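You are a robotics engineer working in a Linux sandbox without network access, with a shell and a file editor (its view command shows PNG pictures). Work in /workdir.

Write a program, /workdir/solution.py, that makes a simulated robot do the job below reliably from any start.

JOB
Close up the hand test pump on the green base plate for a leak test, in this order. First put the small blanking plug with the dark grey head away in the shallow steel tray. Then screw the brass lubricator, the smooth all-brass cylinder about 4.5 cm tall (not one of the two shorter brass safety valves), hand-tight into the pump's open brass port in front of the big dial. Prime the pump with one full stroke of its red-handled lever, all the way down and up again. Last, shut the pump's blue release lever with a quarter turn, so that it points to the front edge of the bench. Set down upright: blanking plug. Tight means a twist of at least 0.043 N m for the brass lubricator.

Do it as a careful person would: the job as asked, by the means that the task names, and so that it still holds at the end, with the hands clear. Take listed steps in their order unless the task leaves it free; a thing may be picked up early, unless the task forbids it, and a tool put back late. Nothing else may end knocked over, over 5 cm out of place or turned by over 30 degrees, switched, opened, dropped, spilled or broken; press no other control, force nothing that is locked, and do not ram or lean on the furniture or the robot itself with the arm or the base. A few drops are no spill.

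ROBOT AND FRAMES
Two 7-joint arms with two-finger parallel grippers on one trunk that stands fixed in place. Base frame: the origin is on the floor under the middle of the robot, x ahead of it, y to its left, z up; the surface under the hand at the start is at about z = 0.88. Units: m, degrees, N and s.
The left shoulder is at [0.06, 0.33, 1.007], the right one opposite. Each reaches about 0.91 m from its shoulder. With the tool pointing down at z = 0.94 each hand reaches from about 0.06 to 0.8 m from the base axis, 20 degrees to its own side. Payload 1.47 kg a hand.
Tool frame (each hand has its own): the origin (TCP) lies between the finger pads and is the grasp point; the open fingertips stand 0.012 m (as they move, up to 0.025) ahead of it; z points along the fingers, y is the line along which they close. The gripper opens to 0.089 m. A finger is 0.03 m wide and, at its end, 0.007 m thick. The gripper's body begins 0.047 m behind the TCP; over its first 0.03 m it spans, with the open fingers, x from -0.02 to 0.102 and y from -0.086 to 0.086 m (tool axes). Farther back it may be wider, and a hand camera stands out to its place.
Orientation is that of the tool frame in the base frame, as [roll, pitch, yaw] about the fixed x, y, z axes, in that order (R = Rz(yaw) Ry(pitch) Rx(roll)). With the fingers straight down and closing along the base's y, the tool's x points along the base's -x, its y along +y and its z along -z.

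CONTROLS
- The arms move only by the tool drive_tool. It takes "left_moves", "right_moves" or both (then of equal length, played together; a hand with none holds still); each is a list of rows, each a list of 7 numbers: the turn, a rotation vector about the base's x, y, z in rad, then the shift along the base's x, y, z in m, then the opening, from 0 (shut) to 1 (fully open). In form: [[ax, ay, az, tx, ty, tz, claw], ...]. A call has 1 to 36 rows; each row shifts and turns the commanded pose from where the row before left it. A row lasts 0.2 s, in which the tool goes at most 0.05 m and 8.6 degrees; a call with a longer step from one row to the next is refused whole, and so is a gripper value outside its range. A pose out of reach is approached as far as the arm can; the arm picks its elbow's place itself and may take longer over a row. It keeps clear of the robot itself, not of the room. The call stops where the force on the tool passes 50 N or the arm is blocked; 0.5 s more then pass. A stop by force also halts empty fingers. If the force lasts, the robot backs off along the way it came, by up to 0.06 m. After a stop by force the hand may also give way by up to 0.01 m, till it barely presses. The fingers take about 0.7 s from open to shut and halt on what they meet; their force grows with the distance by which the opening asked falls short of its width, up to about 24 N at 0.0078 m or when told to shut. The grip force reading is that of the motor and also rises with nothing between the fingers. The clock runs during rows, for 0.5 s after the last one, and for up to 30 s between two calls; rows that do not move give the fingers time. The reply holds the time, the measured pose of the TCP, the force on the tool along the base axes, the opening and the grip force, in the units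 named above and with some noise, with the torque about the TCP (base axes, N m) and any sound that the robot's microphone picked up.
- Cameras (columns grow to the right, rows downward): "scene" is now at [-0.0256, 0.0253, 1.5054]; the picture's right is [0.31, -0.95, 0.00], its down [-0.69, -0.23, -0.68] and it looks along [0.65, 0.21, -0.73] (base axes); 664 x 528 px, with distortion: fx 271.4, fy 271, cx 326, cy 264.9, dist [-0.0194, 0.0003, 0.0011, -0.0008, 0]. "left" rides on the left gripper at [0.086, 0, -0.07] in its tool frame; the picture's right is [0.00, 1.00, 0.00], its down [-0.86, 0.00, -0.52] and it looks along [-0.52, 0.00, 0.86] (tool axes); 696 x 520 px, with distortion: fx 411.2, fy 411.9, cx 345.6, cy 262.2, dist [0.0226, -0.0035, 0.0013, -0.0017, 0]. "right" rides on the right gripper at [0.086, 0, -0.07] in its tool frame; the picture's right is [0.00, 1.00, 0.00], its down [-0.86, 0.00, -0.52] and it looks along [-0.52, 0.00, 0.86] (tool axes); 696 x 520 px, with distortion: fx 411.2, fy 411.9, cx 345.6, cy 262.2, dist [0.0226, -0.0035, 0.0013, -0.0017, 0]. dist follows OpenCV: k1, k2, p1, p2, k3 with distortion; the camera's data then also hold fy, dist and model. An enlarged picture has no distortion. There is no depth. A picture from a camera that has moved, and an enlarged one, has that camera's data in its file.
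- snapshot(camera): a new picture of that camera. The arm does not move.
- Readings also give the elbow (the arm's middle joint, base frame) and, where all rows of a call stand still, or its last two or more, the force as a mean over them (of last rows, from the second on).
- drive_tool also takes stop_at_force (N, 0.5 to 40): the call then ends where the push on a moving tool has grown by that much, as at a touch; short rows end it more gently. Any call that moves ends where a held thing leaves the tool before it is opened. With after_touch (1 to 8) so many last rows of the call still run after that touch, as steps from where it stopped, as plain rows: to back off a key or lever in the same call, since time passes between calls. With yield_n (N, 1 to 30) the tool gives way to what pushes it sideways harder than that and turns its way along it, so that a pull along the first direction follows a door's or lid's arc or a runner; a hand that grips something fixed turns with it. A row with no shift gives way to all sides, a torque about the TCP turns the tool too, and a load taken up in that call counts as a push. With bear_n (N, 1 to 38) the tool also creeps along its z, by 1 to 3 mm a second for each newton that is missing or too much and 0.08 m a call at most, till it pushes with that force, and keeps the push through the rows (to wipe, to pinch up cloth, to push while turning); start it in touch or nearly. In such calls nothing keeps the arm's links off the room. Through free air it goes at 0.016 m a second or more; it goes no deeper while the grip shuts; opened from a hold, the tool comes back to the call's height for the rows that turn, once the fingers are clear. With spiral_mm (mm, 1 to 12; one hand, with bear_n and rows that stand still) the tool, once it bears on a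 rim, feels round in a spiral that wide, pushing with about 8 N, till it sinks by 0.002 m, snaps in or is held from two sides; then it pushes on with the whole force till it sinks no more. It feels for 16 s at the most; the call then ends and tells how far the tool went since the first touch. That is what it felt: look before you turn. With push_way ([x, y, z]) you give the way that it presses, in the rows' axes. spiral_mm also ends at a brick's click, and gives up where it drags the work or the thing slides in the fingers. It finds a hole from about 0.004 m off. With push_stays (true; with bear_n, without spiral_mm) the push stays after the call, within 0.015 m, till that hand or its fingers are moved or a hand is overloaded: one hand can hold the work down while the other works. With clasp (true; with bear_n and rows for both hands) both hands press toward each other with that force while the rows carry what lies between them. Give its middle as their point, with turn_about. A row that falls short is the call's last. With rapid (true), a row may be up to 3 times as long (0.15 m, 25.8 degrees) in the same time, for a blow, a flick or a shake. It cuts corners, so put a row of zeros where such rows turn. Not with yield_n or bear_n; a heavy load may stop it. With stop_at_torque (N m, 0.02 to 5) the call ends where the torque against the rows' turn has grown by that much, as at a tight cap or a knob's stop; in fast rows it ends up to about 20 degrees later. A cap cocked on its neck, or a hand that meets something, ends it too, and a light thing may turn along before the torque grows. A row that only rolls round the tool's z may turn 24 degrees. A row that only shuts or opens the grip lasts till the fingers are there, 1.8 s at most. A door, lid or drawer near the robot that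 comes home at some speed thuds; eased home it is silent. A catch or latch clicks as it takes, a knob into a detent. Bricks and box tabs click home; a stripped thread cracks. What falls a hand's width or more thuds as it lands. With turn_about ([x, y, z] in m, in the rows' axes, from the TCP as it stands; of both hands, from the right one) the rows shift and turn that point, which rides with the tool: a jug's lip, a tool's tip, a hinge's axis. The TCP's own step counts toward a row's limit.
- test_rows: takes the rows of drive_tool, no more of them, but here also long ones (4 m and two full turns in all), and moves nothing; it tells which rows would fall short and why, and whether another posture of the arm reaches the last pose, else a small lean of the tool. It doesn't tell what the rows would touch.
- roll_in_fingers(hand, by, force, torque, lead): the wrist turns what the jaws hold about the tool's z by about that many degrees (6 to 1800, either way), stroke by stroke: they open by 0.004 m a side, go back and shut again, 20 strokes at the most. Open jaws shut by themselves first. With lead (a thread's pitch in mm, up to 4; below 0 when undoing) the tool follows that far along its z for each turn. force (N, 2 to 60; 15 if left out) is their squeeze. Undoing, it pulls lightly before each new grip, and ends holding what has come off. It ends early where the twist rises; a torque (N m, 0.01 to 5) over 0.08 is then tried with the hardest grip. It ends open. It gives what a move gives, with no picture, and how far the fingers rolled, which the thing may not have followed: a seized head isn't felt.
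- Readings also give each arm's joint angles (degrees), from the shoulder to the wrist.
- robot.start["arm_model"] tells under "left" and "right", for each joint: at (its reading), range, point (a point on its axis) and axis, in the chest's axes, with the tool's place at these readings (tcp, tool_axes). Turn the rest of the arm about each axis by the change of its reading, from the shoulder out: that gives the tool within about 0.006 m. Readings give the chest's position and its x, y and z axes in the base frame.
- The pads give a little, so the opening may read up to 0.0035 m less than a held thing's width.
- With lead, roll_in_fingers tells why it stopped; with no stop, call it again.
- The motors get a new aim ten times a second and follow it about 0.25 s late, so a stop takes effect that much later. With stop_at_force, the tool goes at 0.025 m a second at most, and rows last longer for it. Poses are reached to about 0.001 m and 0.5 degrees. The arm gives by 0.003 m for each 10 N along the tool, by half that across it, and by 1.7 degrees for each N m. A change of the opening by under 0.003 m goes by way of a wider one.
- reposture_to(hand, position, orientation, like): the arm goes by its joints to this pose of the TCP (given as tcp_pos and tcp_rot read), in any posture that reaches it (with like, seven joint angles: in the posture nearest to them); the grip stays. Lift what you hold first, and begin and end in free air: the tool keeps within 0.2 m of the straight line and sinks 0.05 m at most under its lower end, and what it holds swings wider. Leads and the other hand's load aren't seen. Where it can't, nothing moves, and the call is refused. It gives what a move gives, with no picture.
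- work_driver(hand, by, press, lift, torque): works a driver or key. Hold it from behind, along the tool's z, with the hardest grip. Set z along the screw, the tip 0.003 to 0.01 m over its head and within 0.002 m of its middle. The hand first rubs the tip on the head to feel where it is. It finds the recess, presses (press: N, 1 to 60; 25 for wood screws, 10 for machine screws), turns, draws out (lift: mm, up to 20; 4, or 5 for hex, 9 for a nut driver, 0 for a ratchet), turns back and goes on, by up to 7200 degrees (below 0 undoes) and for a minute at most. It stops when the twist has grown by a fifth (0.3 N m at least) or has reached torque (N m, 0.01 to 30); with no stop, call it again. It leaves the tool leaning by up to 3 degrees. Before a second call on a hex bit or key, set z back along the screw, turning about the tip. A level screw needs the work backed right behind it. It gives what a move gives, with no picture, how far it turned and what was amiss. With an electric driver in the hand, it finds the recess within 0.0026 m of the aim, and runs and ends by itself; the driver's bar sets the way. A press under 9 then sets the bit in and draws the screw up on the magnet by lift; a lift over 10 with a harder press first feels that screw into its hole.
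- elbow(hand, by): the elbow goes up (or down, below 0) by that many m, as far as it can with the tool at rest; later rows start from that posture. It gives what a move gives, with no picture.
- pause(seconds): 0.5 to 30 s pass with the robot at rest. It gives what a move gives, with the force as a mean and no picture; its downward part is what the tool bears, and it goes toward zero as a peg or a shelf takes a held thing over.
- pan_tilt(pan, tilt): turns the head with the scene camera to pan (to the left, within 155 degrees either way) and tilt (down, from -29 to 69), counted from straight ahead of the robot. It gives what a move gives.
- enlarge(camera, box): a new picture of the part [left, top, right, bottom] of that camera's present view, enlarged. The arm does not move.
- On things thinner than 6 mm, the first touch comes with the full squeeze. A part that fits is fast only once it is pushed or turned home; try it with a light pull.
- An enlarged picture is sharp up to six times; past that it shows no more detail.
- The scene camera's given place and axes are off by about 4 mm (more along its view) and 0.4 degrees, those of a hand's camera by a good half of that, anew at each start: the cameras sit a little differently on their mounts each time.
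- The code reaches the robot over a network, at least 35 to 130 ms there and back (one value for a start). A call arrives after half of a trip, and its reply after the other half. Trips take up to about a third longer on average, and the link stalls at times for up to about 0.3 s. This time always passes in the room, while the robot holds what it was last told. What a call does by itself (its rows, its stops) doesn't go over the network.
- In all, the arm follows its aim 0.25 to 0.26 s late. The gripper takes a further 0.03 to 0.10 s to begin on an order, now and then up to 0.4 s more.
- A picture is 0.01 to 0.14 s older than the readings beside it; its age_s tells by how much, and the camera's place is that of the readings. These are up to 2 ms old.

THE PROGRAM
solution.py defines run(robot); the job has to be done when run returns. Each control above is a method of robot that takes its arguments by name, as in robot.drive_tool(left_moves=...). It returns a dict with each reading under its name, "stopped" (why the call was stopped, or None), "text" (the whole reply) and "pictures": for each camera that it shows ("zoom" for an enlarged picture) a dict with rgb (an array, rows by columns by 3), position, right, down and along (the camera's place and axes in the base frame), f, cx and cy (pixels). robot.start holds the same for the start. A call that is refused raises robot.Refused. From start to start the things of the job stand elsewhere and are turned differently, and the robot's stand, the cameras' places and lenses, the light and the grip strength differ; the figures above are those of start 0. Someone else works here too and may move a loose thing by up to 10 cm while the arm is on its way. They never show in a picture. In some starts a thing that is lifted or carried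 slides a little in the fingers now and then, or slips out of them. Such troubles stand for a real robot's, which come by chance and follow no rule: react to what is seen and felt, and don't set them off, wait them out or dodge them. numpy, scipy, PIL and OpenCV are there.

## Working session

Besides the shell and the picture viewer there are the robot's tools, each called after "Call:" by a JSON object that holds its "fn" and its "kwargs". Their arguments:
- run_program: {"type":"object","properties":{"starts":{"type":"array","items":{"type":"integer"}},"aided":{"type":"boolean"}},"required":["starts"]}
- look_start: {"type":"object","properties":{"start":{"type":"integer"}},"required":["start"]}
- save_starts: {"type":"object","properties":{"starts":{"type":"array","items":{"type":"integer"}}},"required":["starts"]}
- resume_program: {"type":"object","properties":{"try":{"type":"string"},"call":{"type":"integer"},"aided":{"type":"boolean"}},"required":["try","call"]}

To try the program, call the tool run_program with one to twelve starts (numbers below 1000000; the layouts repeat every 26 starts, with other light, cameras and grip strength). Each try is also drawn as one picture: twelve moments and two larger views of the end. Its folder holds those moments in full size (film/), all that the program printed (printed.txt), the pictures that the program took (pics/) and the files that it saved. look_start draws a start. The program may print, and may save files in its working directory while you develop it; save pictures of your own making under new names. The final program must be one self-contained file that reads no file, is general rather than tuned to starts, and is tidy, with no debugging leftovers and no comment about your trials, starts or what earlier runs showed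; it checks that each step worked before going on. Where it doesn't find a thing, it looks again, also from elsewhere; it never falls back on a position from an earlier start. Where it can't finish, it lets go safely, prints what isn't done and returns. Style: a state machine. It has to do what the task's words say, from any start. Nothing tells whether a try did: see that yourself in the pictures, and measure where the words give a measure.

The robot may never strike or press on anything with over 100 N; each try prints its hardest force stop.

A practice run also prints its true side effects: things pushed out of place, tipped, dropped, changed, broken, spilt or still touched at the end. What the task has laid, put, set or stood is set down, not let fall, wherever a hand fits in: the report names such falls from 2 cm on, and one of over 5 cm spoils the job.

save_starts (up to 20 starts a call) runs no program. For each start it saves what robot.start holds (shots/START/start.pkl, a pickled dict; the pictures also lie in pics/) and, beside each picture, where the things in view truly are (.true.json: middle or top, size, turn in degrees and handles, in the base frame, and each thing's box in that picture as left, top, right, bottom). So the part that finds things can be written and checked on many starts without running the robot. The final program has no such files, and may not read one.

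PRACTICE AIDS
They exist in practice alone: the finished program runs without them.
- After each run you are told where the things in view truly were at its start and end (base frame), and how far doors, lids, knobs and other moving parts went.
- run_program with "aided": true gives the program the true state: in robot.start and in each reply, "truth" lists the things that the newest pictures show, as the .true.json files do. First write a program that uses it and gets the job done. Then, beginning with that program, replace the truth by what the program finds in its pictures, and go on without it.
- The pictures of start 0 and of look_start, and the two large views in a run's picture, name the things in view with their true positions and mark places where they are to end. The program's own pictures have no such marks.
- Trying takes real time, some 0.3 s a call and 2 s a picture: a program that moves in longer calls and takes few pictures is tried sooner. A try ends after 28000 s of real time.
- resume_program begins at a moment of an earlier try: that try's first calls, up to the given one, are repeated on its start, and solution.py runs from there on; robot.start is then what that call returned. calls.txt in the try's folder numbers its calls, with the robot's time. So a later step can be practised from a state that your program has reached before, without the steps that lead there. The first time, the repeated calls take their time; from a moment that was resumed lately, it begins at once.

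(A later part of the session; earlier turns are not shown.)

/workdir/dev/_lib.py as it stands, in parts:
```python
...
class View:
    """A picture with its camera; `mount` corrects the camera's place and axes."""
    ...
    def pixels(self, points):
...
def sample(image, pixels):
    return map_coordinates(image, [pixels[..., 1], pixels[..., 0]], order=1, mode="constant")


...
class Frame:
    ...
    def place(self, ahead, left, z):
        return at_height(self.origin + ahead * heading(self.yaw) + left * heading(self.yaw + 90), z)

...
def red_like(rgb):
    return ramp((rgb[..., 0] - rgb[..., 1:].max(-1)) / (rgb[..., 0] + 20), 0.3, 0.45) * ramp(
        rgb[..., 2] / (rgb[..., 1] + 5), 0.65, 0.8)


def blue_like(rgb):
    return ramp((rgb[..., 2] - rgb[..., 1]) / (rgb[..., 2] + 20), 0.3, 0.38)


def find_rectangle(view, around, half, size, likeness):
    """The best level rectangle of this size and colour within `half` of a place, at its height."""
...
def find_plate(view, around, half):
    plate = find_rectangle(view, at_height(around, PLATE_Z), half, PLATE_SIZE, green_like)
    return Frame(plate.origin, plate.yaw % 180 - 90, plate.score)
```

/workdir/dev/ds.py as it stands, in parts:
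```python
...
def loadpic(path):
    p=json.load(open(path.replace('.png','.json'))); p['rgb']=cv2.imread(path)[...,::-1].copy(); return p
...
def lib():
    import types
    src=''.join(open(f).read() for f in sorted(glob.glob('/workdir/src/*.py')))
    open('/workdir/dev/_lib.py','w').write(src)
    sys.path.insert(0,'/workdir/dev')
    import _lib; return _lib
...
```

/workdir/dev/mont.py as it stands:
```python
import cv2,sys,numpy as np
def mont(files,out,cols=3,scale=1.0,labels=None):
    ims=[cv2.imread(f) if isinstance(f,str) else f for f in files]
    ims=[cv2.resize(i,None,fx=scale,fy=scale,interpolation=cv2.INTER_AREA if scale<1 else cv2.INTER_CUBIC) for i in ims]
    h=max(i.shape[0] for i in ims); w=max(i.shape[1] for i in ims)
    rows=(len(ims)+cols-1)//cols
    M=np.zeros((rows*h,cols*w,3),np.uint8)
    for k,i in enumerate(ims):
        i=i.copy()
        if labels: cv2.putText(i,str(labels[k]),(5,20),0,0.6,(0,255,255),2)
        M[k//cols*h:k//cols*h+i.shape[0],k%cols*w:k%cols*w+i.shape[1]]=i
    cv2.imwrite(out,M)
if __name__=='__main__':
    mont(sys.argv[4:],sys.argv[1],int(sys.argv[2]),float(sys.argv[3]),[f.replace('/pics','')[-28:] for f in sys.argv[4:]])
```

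```bash
cd /workdir && python3 dev/mont.py view/m2.png 3 0.7 runs/007_start0/pics/003_right.png runs/007_start0/pics/008_right.png runs/007_start0/pics/019_right.png runs/007_start0/pics/035_right.png runs/007_start0/pics/056_right.png; cat runs/007_start0/printed.txt | cut -c1-230 | head -40
```

```text
left go [0.3  0.33 1.2 ] -> [0.2993 0.3298 1.2006] [-180.0, 0.0, -149.7] F [-0.5, -0.1, -1.1] T [-0.04, 0.01, -0.05] gap 0.0888 0.0 J [32.8, -41.0, -15.8, 110.1, -10.9, 109.5, -132.6] None []
right go [ 0.5399 -0.03    1.1516] -> [ 0.5398 -0.0305  1.1525] [-180.0, 0.0, -180.0] F [0.3, 0.0, 0.3] T [0.01, -0.01, 0.01] gap 0.0528 0.0 J [33.7, 25.1, -2.9, 52.4, 1.3, 102.5, -148.6] None []
right go [ 0.5599 -0.03    1.1016] -> [ 0.5598 -0.03    1.1008] [-179.9, -4.8, 179.9] F [-0.5, 0.1, 0.7] T [0.0, -0.01, -0.02] gap 0.0528 0.1 J [31.1, 30.9, -2.1, 51.8, 3.4, 101.6, -150.1] None []
right go [ 0.5599 -0.03    1.0496] -> [ 0.5596 -0.0294  1.0501] [179.7, -5.1, 180.0] F [-1.1, -0.3, 0.4] T [-0.02, 0.0, -0.02] gap 0.0528 0.1 J [30.9, 26.8, -1.5, 66.7, 3.4, 90.8, -150.5] None []
shut [0.5595, -0.03, 1.0487] [179.8, -5.1, 179.9] F [-3.2, -2.0, 0.2] [-2.18, -1.68, 0.32] T [-0.1, -0.19, 0.03] 0.0235 23.3 [('pump', -0.0), ('rele', 90.0)]  []
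down [0.5551, -0.0302, 1.0371] [179.9, -1.2, 179.9] F [-4.0, -3.6, 2.3] [-3.67, -3.18, 1.14] T [-0.22, 0.02, 0.03] 0.0235 24.1 [('pump', 3.9), ('rele', 90.0)]  []
down [0.5517, -0.0302, 1.0254] [179.9, 2.6, 179.9] F [-2.1, -4.5, 2.2] [-2.97, -3.97, 0.96] T [0.11, 0.05, 0.06] 0.0235 24.1 [('pump', 7.7), ('rele', 90.0)]  []
down [0.549, -0.0299, 1.0124] [179.9, 6.8, 179.9] F [-2.1, -3.5, 0.6] [-2.92, -2.82, 1.25] T [0.05, -0.03, -0.01] 0.0235 23.9 [('pump', 11.9), ('rele', 90.0)]  []
down [0.5473, -0.0301, 1.0003] [179.9, 10.7, 179.9] F [-3.5, -4.4, 1.6] [-3.57, -3.74, 1.1] T [0.03, 0.08, 0.06] 0.0235 23.5 [('pump', 15.7), ('rele', 90.0)]  []
down [0.5462, -0.0302, 0.9875] [180.0, 14.8, 179.9] F [-2.6, -4.1, 1.7] [-2.86, -3.75, 0.96] T [-0.07, -0.08, -0.1] 0.0235 23.7 [('pump', 19.7), ('rele', 90.0)]  []
down [0.546, -0.03, 0.975] [-180.0, 18.9, 179.9] F [-3.4, -3.6, 1.6] [-2.95, -3.3, 1.31] T [0.09, -0.03, 0.11] 0.0235 23.7 [('pump', 23.7), ('rele', 90.0)]  []
down [0.5468, -0.0302, 0.9622] [180.0, 23.0, 180.0] F [-3.8, -3.3, 1.5] [-3.03, -2.76, 1.4] T [-0.04, -0.08, 0.05] 0.0235 24.3 [('pump', 27.6), ('rele', 90.0)]  []
end [0.5477, -0.0302, 0.9543] [180.0, 26.9, 180.0] F [-3.5, -2.2, 1.8] None T [0.04, -0.13, 0.14] 0.0235 24.4 [('pump', 30.0), ('rele', 90.0)] stopped in row 9 (right hand): the force on the tool changed by as much as was a ['hear
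up [0.5462, -0.0302, 0.9674] [-180.0, 22.6, -180.0] F [-2.0, -2.5, -0.1] [-3.04, -2.31, 0.95] T [-0.09, 0.14, -0.07] 0.0235 23.6 [('pump', 25.9), ('rele', 90.0)]  []
up [0.5457, -0.0301, 0.9806] [179.9, 18.5, 180.0] F [-1.6, -2.9, 0.5] [-1.16, -2.45, 0.39] T [-0.1, 0.21, -0.07] 0.0235 23.7 [('pump', 21.7), ('rele', 90.0)]  []
up [0.5463, -0.0301, 0.9931] [180.0, 14.5, -180.0] F [-3.5, -3.0, 1.1] [-3.65, -3.84, 0.87] T [-0.13, 0.13, -0.01] 0.0235 23.6 [('pump', 17.8), ('rele', 90.0)]  []
up [0.5477, -0.0302, 1.0061] [-180.0, 10.4, 180.0] F [-2.2, -3.8, 1.1] [-2.35, -3.25, 0.75] T [-0.04, 0.13, 0.15] 0.0235 23.6 [('pump', 13.7), ('rele', 90.0)]  []
up [0.5497, -0.0299, 1.0179] [180.0, 6.6, -180.0] F [-4.0, -4.2, 1.0] [-4.33, -4.1, 1.05] T [-0.14, 0.11, 0.03] 0.0235 24.1 [('pump', 9.9), ('rele', 90.0)]  []
up [0.5528, -0.0301, 1.0305] [-180.0, 2.6, -180.0] F [-3.1, -3.4, 1.3] [-3.2, -3.72, 1.14] T [-0.21, 0.09, 0.05] 0.0235 24.4 [('pump', 5.9), ('rele', 90.0)]  []
up [0.5568, -0.0302, 1.0428] [-180.0, -1.4, 180.0] F [-2.3, -2.7, -0.2] [-2.49, -3.17, 0.69] T [0.0, 0.16, 0.07] 0.0235 23.8 [('pump', 1.8), ('rele', 90.0)]  []
end [0.5595, -0.03, 1.0489] [-180.0, -5.3, 180.0] F [0.2, -0.4, -0.7] None T [-0.25, 0.06, -0.03] 0.0235 23.8 [('pump', 0.0), ('rele', 90.0)] stopped in row 9 (right hand): the force on the tool changed by as much as was a []
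open [0.5595, -0.03, 1.0489] [-180.0, -5.2, 180.0] F [-0.6, -0.2, 0.2] [-0.06, 0.16, -0.01] T [-0.01, -0.01, -0.04] 0.0531 0.0 [('pump', -0.0), ('rele', 90.0)]  []
right go [ 0.5599 -0.03    1.1116] -> [ 0.5601 -0.031   1.1112] [179.8, -0.2, -180.0] F [-0.2, -0.5, 0.2] T [-0.01, 0.0, 0.02] gap 0.0531 0.0 J [30.6, 25.4, 0.3, 59.3, 0.2, 95.4, -149.1] None []
right go [ 0.585 -0.165  1.096] -> [ 0.5839 -0.1644  1.0947] [180.0, 0.2, 180.0] F [0.5, -0.6, -0.1] T [0.06, -0.05, -0.01] gap 0.0531 0.1 J [19.7, 15.2, -2.7, 76.9, 0.7, 87.7, -162.8] None []
right go [ 0.585 -0.15   1.026] -> [ 0.585  -0.149   1.0279] [-179.7, 0.1, 180.0] F [-1.0, -0.6, 0.8] T [0.01, -0.04, 0.0] gap 0.0531 0.0 J [20.5, 15.5, -1.6, 87.4, 0.2, 77.2, -161.1] None []
right go [ 0.615 -0.15   0.996] -> [ 0.6163 -0.1502  0.9965] [-179.8, 0.1, 180.0] F [1.0, 0.5, 0.6] T [-0.02, 0.03, 0.01] gap 0.0 19.3 J [19.3, 21.9, -1.6, 83.5, 0.4, 74.6, -162.4] None []
right go [ 0.615 -0.15   0.946] -> [ 0.6147 -0.1501  0.9443] [-179.8, 0.1, 180.0] F [0.5, 0.5, 0.4] T [0.01, 0.01, 0.01] gap 0.0 19.7 J [21.4, 22.9, -4.1, 90.6, 1.5, 66.5, -163.0] None []
push 0 [0.6063, -0.1468, 0.9472] [179.7, -0.1, 180.0] F [0.6, 0.7, 0.8] [0.12, -0.02, 0.01] T [-0.01, -0.01, -0.01] 0.0 18.7 [('pump', -0.0), ('rele', 90.0)]  []
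push 10 [0.5993, -0.1544, 0.9446] [-179.9, 0.2, -180.0] F [1.5, 1.5, -1.9] [1.5, 1.18, -1.31] T [0.07, -0.09, -0.03] 0.0 19.2 [('pump', -0.0), ('rele', 81.9)]  []
push 20 [0.5914, -0.154, 0.9448] [-179.6, -0.1, 179.9] F [1.3, -0.7, -4.6] [2.14, -0.4, -4.49] T [-0.03, -0.11, -0.01] 0.0 19.5 [('pump', -0.0), ('rele', 71.8)]  []
push 30 [0.5824, -0.152, 0.9456] [179.9, -0.3, 179.9] F [0.4, 0.3, -0.6] [1.34, -1.23, -1.92] T [-0.01, -0.01, 0.0] 0.0 19.3 [('pump', -0.0), ('rele', 59.0)]  []
push 40 [0.5771, -0.1498, 0.9456] [179.8, 0.3, -179.7] F [0.8, -3.6, -2.0] [1.33, -2.18, -2.57] T [-0.03, -0.05, 0.01] 0.0 19.0 [('pump', -0.0), ('rele', 52.2)]  []
push 50 [0.5692, -0.1417, 0.9485] [180.0, -0.1, 179.8] F [1.1, -1.0, -0.1] [0.51, -0.25, 0.27] T [-0.04, -0.01, 0.0] 0.0 19.1 [('pump', -0.0), ('rele', 36.5)]  []
push 60 [0.563, -0.1395, 0.9471] [180.0, 0.0, -179.8] F [2.0, -1.1, 0.9] [2.4, -1.33, 1.51] T [-0.01, -0.03, -0.01] 0.0 19.1 [('pump', -0.0), ('rele', 26.8)]  []
push 70 [0.5556, -0.1325, 0.9448] [180.0, -0.1, 179.8] F [0.0, -0.3, 0.5] [-0.19, -0.46, -0.38] T [0.0, 0.0, -0.02] 0.0 19.3 [('pump', -0.0), ('rele', 11.2)]  []
push 80 [0.5511, -0.1257, 0.9463] [-179.9, -0.1, -179.8] F [0.7, -1.6, -0.3] [0.63, -1.27, -0.13] T [0.02, 0.0, -0.01] 0.0 19.5 [('pump', -0.0), ('rele', 2.5)]  []
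push 90 [0.5463, -0.1241, 0.9466] [-179.6, 0.1, 179.7] F [5.1, -8.0, -0.4] [4.18, -7.72, -0.1] T [-0.1, -0.03, -0.06] 0.0 19.1 [('pump', -0.0), ('rele', -0.0)]  []
end [0.5451, -0.1242, 0.9467] [-179.4, 0.1, 179.6] F [0.8, -2.1, 0.0] None T [-0.03, -0.01, -0.01] 0.0 19.0 [('pump', -0.0), ('rele', -0.0)] stopped in row 5 (right hand): the force on the tool changed by as much as was a []
right go [ 0.5451 -0.1322  0.9467] -> [ 0.5429 -0.1313  0.9455] [180.0, -0.1, -179.9] F [0.1, -0.1, -0.3] T [0.01, -0.05, -0.02] gap 0.0 19.0 J [23.8, 11.1, -1.6, 106.9, 0.3, 62.2, -158.0] None []
right go [ 0.5429 -0.1313  1.0055] -> [ 0.5431 -0.1325  1.0053] [-180.0, 0.2, -179.9] F [-0.7, 0.5, 0.5] T [0.01, 0.04, 0.03] gap 0.0 19.1 J [23.4, 8.6, -1.2, 100.3, 0.1, 71.0, -157.9] None []
```

View /workdir/view/m2.png

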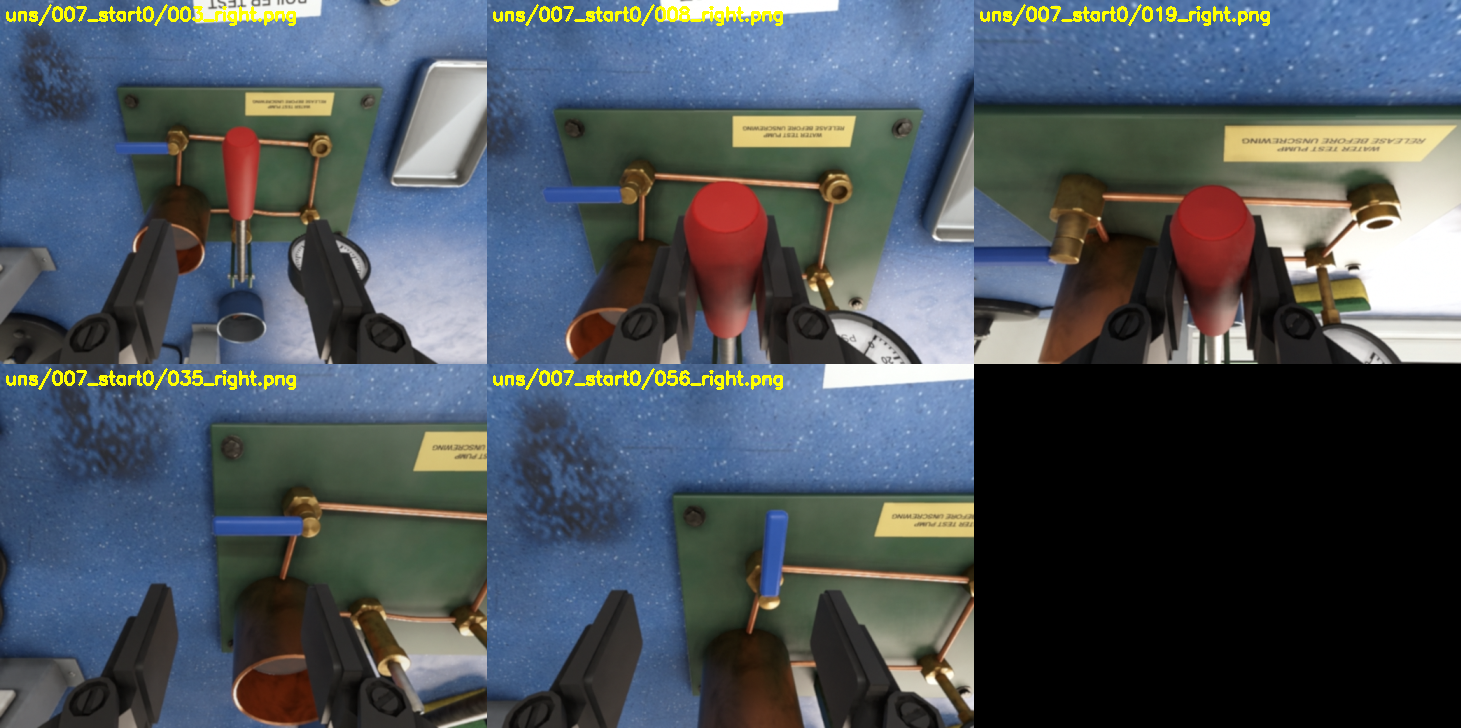

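```bash
cd /workdir && ls runs/009_start7 runs/009_start7/film | head -30; cut -c1-60,130-330 runs/009_start7/printed.txt | head -30; cat > dev/t_lever.py <<'E'
from ds import *
S=lib(); np.set_printoptions(precision=4,suppress=True)
P='/workdir/runs/007_start0/pics/'
port=np.array([0.595,0.065,0.908])
for n in ('003','035','056'):
    v=S.View(loadpic(P+n+'_right.png'))
    f=S.find_plate(v,port+[0.05,-0.08,0],0.03); print(n,'plate',f.place(-0.05,0.08,0)-port,f.yaw,f.score)
    b=S.find_rectangle(v,np.array([0.585,-0.105,0.934]),0.05,np.array([0.056,0.013]),S.blue_like); print('  blade',b.origin-[0.585,-0.105,0.934],b.yaw,b.score)
v=S.View(loadpic(P+'003_right.png'))
piv=np.array([0.729,-0.03,0.98]); red=S.red_like(v.rgb)
r=np.arange(0.10,0.25,0.005)
for a in (0,10,20,30):
    pts=piv+r[:,None]*np.array([-np.cos(np.radians(20-a)),0,np.sin(np.radians(20-a))])
    print(a,''.join('#' if x>.5 else '.' for x in S.sample(red,v.pixels(pts))))
cv2.imwrite('/workdir/view/m1.png',np.hstack([red*255,S.blue_like(v.rgb)*255]))
E
cd dev && timeout 200 python3 -u t_lever.py
```

```text
runs/009_start7:
calls.txt
film
film.png
pics
printed.txt
solution.py

runs/009_start7/film:
00_0s.png
01_6s.png
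02_6s.png
03_13s.png
04_20s.png
05_20s.png
06_26s.png
07_26s.png
08_33s.png
09_40s.png
10_40s.png
11_43s.png
start    t1.5 [0.3166, 0.0496, 1.2663] gap 0.0891 0.1 J [38,[0.448, 0.0, 0.902] t0 tray [0.606, 0.111, 0.883] t   
above    t3.5 [0.2453, 0.1343, 1.0803] gap 0.0443 0.0 J [39, [0.448, 0.0, 0.902] t0 tray [0.606, 0.111, 0.883] t   
hover    t4.8 [0.2416, 0.132, 0.9719] gap 0.0443 0.1 J [40, [0.448, 0.0, 0.902] t0 tray [0.606, 0.111, 0.883] t   
around   t6.2 [0.2441, 0.1317, 0.9173] gap 0.0443 0.1 J [40, [0.448, 0.0, 0.902] t0 tray [0.606, 0.111, 0.883] t   
shut     t8.2 [0.244, 0.1316, 0.9185] gap 0.022 24.2 J [40, [0.448, 0.0, 0.902] t0 tray [0.606, 0.111, 0.883] t   
lifted   t9.6 [0.2449, 0.1341, 0.9702] gap 0.022 24.7 J [40, [0.448, 0.0, 0.902] t0 tray [0.606, 0.111, 0.883] t   
overtray t12.9 [0.6068, 0.1115, 0.966] gap 0.0002 20.6 J [26[0.448, 0.0, 0.902] t0 tray [0.606, 0.111, 0.883] t stopped in row 12 (left hand): the held thing left the tool; the commanded pose is now the measured one  
low      t14.1 [0.6057, 0.1117, 0.9317] gap 0.0002 20.0 J [2 [0.448, 0.0, 0.902] t0 tray [0.606, 0.111, 0.883] t   
touch    t17.5 [0.6055, 0.1116, 0.9173] gap 0.0002 20.4 J [2 [0.448, 0.0, 0.902] t0 tray [0.606, 0.111, 0.883] t   
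open     t20.0 [0.6055, 0.1115, 0.9174] gap 0.0401 0.0 J [25[0.448, 0.0, 0.902] t0 tray [0.606, 0.111, 0.883] t   
up       t21.6 [0.6041, 0.111, 0.9754] gap 0.0401 0.1 J [25,0.448, 0.0, 0.902] t0 tray [0.606, 0.111, 0.883] t   
above    t23.6 [0.4474, -0.0012, 1.0797] gap 0.0439 0.1 J [3[0.448, 0.0, 0.902] t0 tray [0.606, 0.111, 0.883] t   
hover    t24.9 [0.4496, 0.0004, 0.9719] gap 0.0439 0.1 J [35[0.448, 0.0, 0.902] t0 tray [0.606, 0.111, 0.883] t   
around   t26.3 [0.4485, -0.0004, 0.9222] gap 0.0439 0.1 J [3r [0.448, 0.0, 0.902] t0 tray [0.606, 0.111, 0.883] t   
shut     t28.5 [0.4485, -0.0, 0.9223] gap 0.0243 24.8 J [35,[0.448, 0.0, 0.903] t0 tray [0.606, 0.111, 0.883] t   
lifted   t30.7 [0.448, 0.0008, 0.9704] gap 0.0 20.4 J [34, 86, -0.058, 0.892] t90 tray [0.606, 0.111, 0.883] t stopped in row 4 (left hand): the held thing left the tool; the commanded pose is now the measured one  
overport t32.5 [0.5944, -0.0359, 0.9746] gap 0.0 20.4 J [31,0.46, -0.058, 0.892] t90 tray [0.606, 0.111, 0.883] t   
wait     t36.1 [0.594, -0.036, 0.9743] gap 0.0 20.7 J [32, 346, -0.058, 0.892] t90 tray [0.606, 0.111, 0.883] t   
low      t37.2 [0.5957, -0.0354, 0.9552] gap 0.0 20.8 J [31,0.46, -0.058, 0.892] t90 tray [0.606, 0.111, 0.883] t   
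touch    t40.2 [0.5958, -0.0345, 0.9433] gap 0.0 20.4 J [31,0.46, -0.058, 0.892] t90 tray [0.606, 0.111, 0.883] t   
up       t42.7 [0.5965, -0.0346, 0.9914] gap 0.0399 0.0 J [3 [0.46, -0.058, 0.892] t90 tray [0.606, 0.111, 0.883] t   
003 plate [-0.0052 -0.0089 -0.908 ] 0.060954997132284916 0.28122500555941365
  blade [-0.003  -0.0357  0.    ] 89.84368520982603 0.6786966409153413
035 plate [-0.     -0.0194 -0.908 ] -0.0006815770150296885 0.1662908775229167
  blade [-0.0033 -0.0347  0.    ] 90.00775290897789 0.7317374077984348
056 plate [ 0.1458 -0.0774 -0.908 ] -89.9819131809286 0.1400407267875496
  blade [-0.0353 -0.0022  0.    ] -0.5573984117870168 0.5052575379338272
0 ......#####################...
10 .####################.........
20 ##################............
30 ################..............[ WARN:0@4.790] global loadsave.cpp:1063 imwrite_ Unsupported depth image for selected encoder is fallbacked to CV_8U.
```

```bash
cd /workdir && ls runs/010_start0/pics | head -14; python3 dev/mont.py view/m2.png 2 1.0 runs/010_start0/pics/*scene.png $(ls runs/010_start0/pics/*zoom*.png | head -1) $(ls runs/010_start3/pics/*zoom*.png | head -1)
```

```text
000_left.json
000_left.png
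000_right.json
000_right.png
000_scene.json
000_scene.png
003_left.json
003_left.png
006_scene.json
006_scene.png
007_zoom.json
007_zoom.png
009_left.json
009_left.png
```

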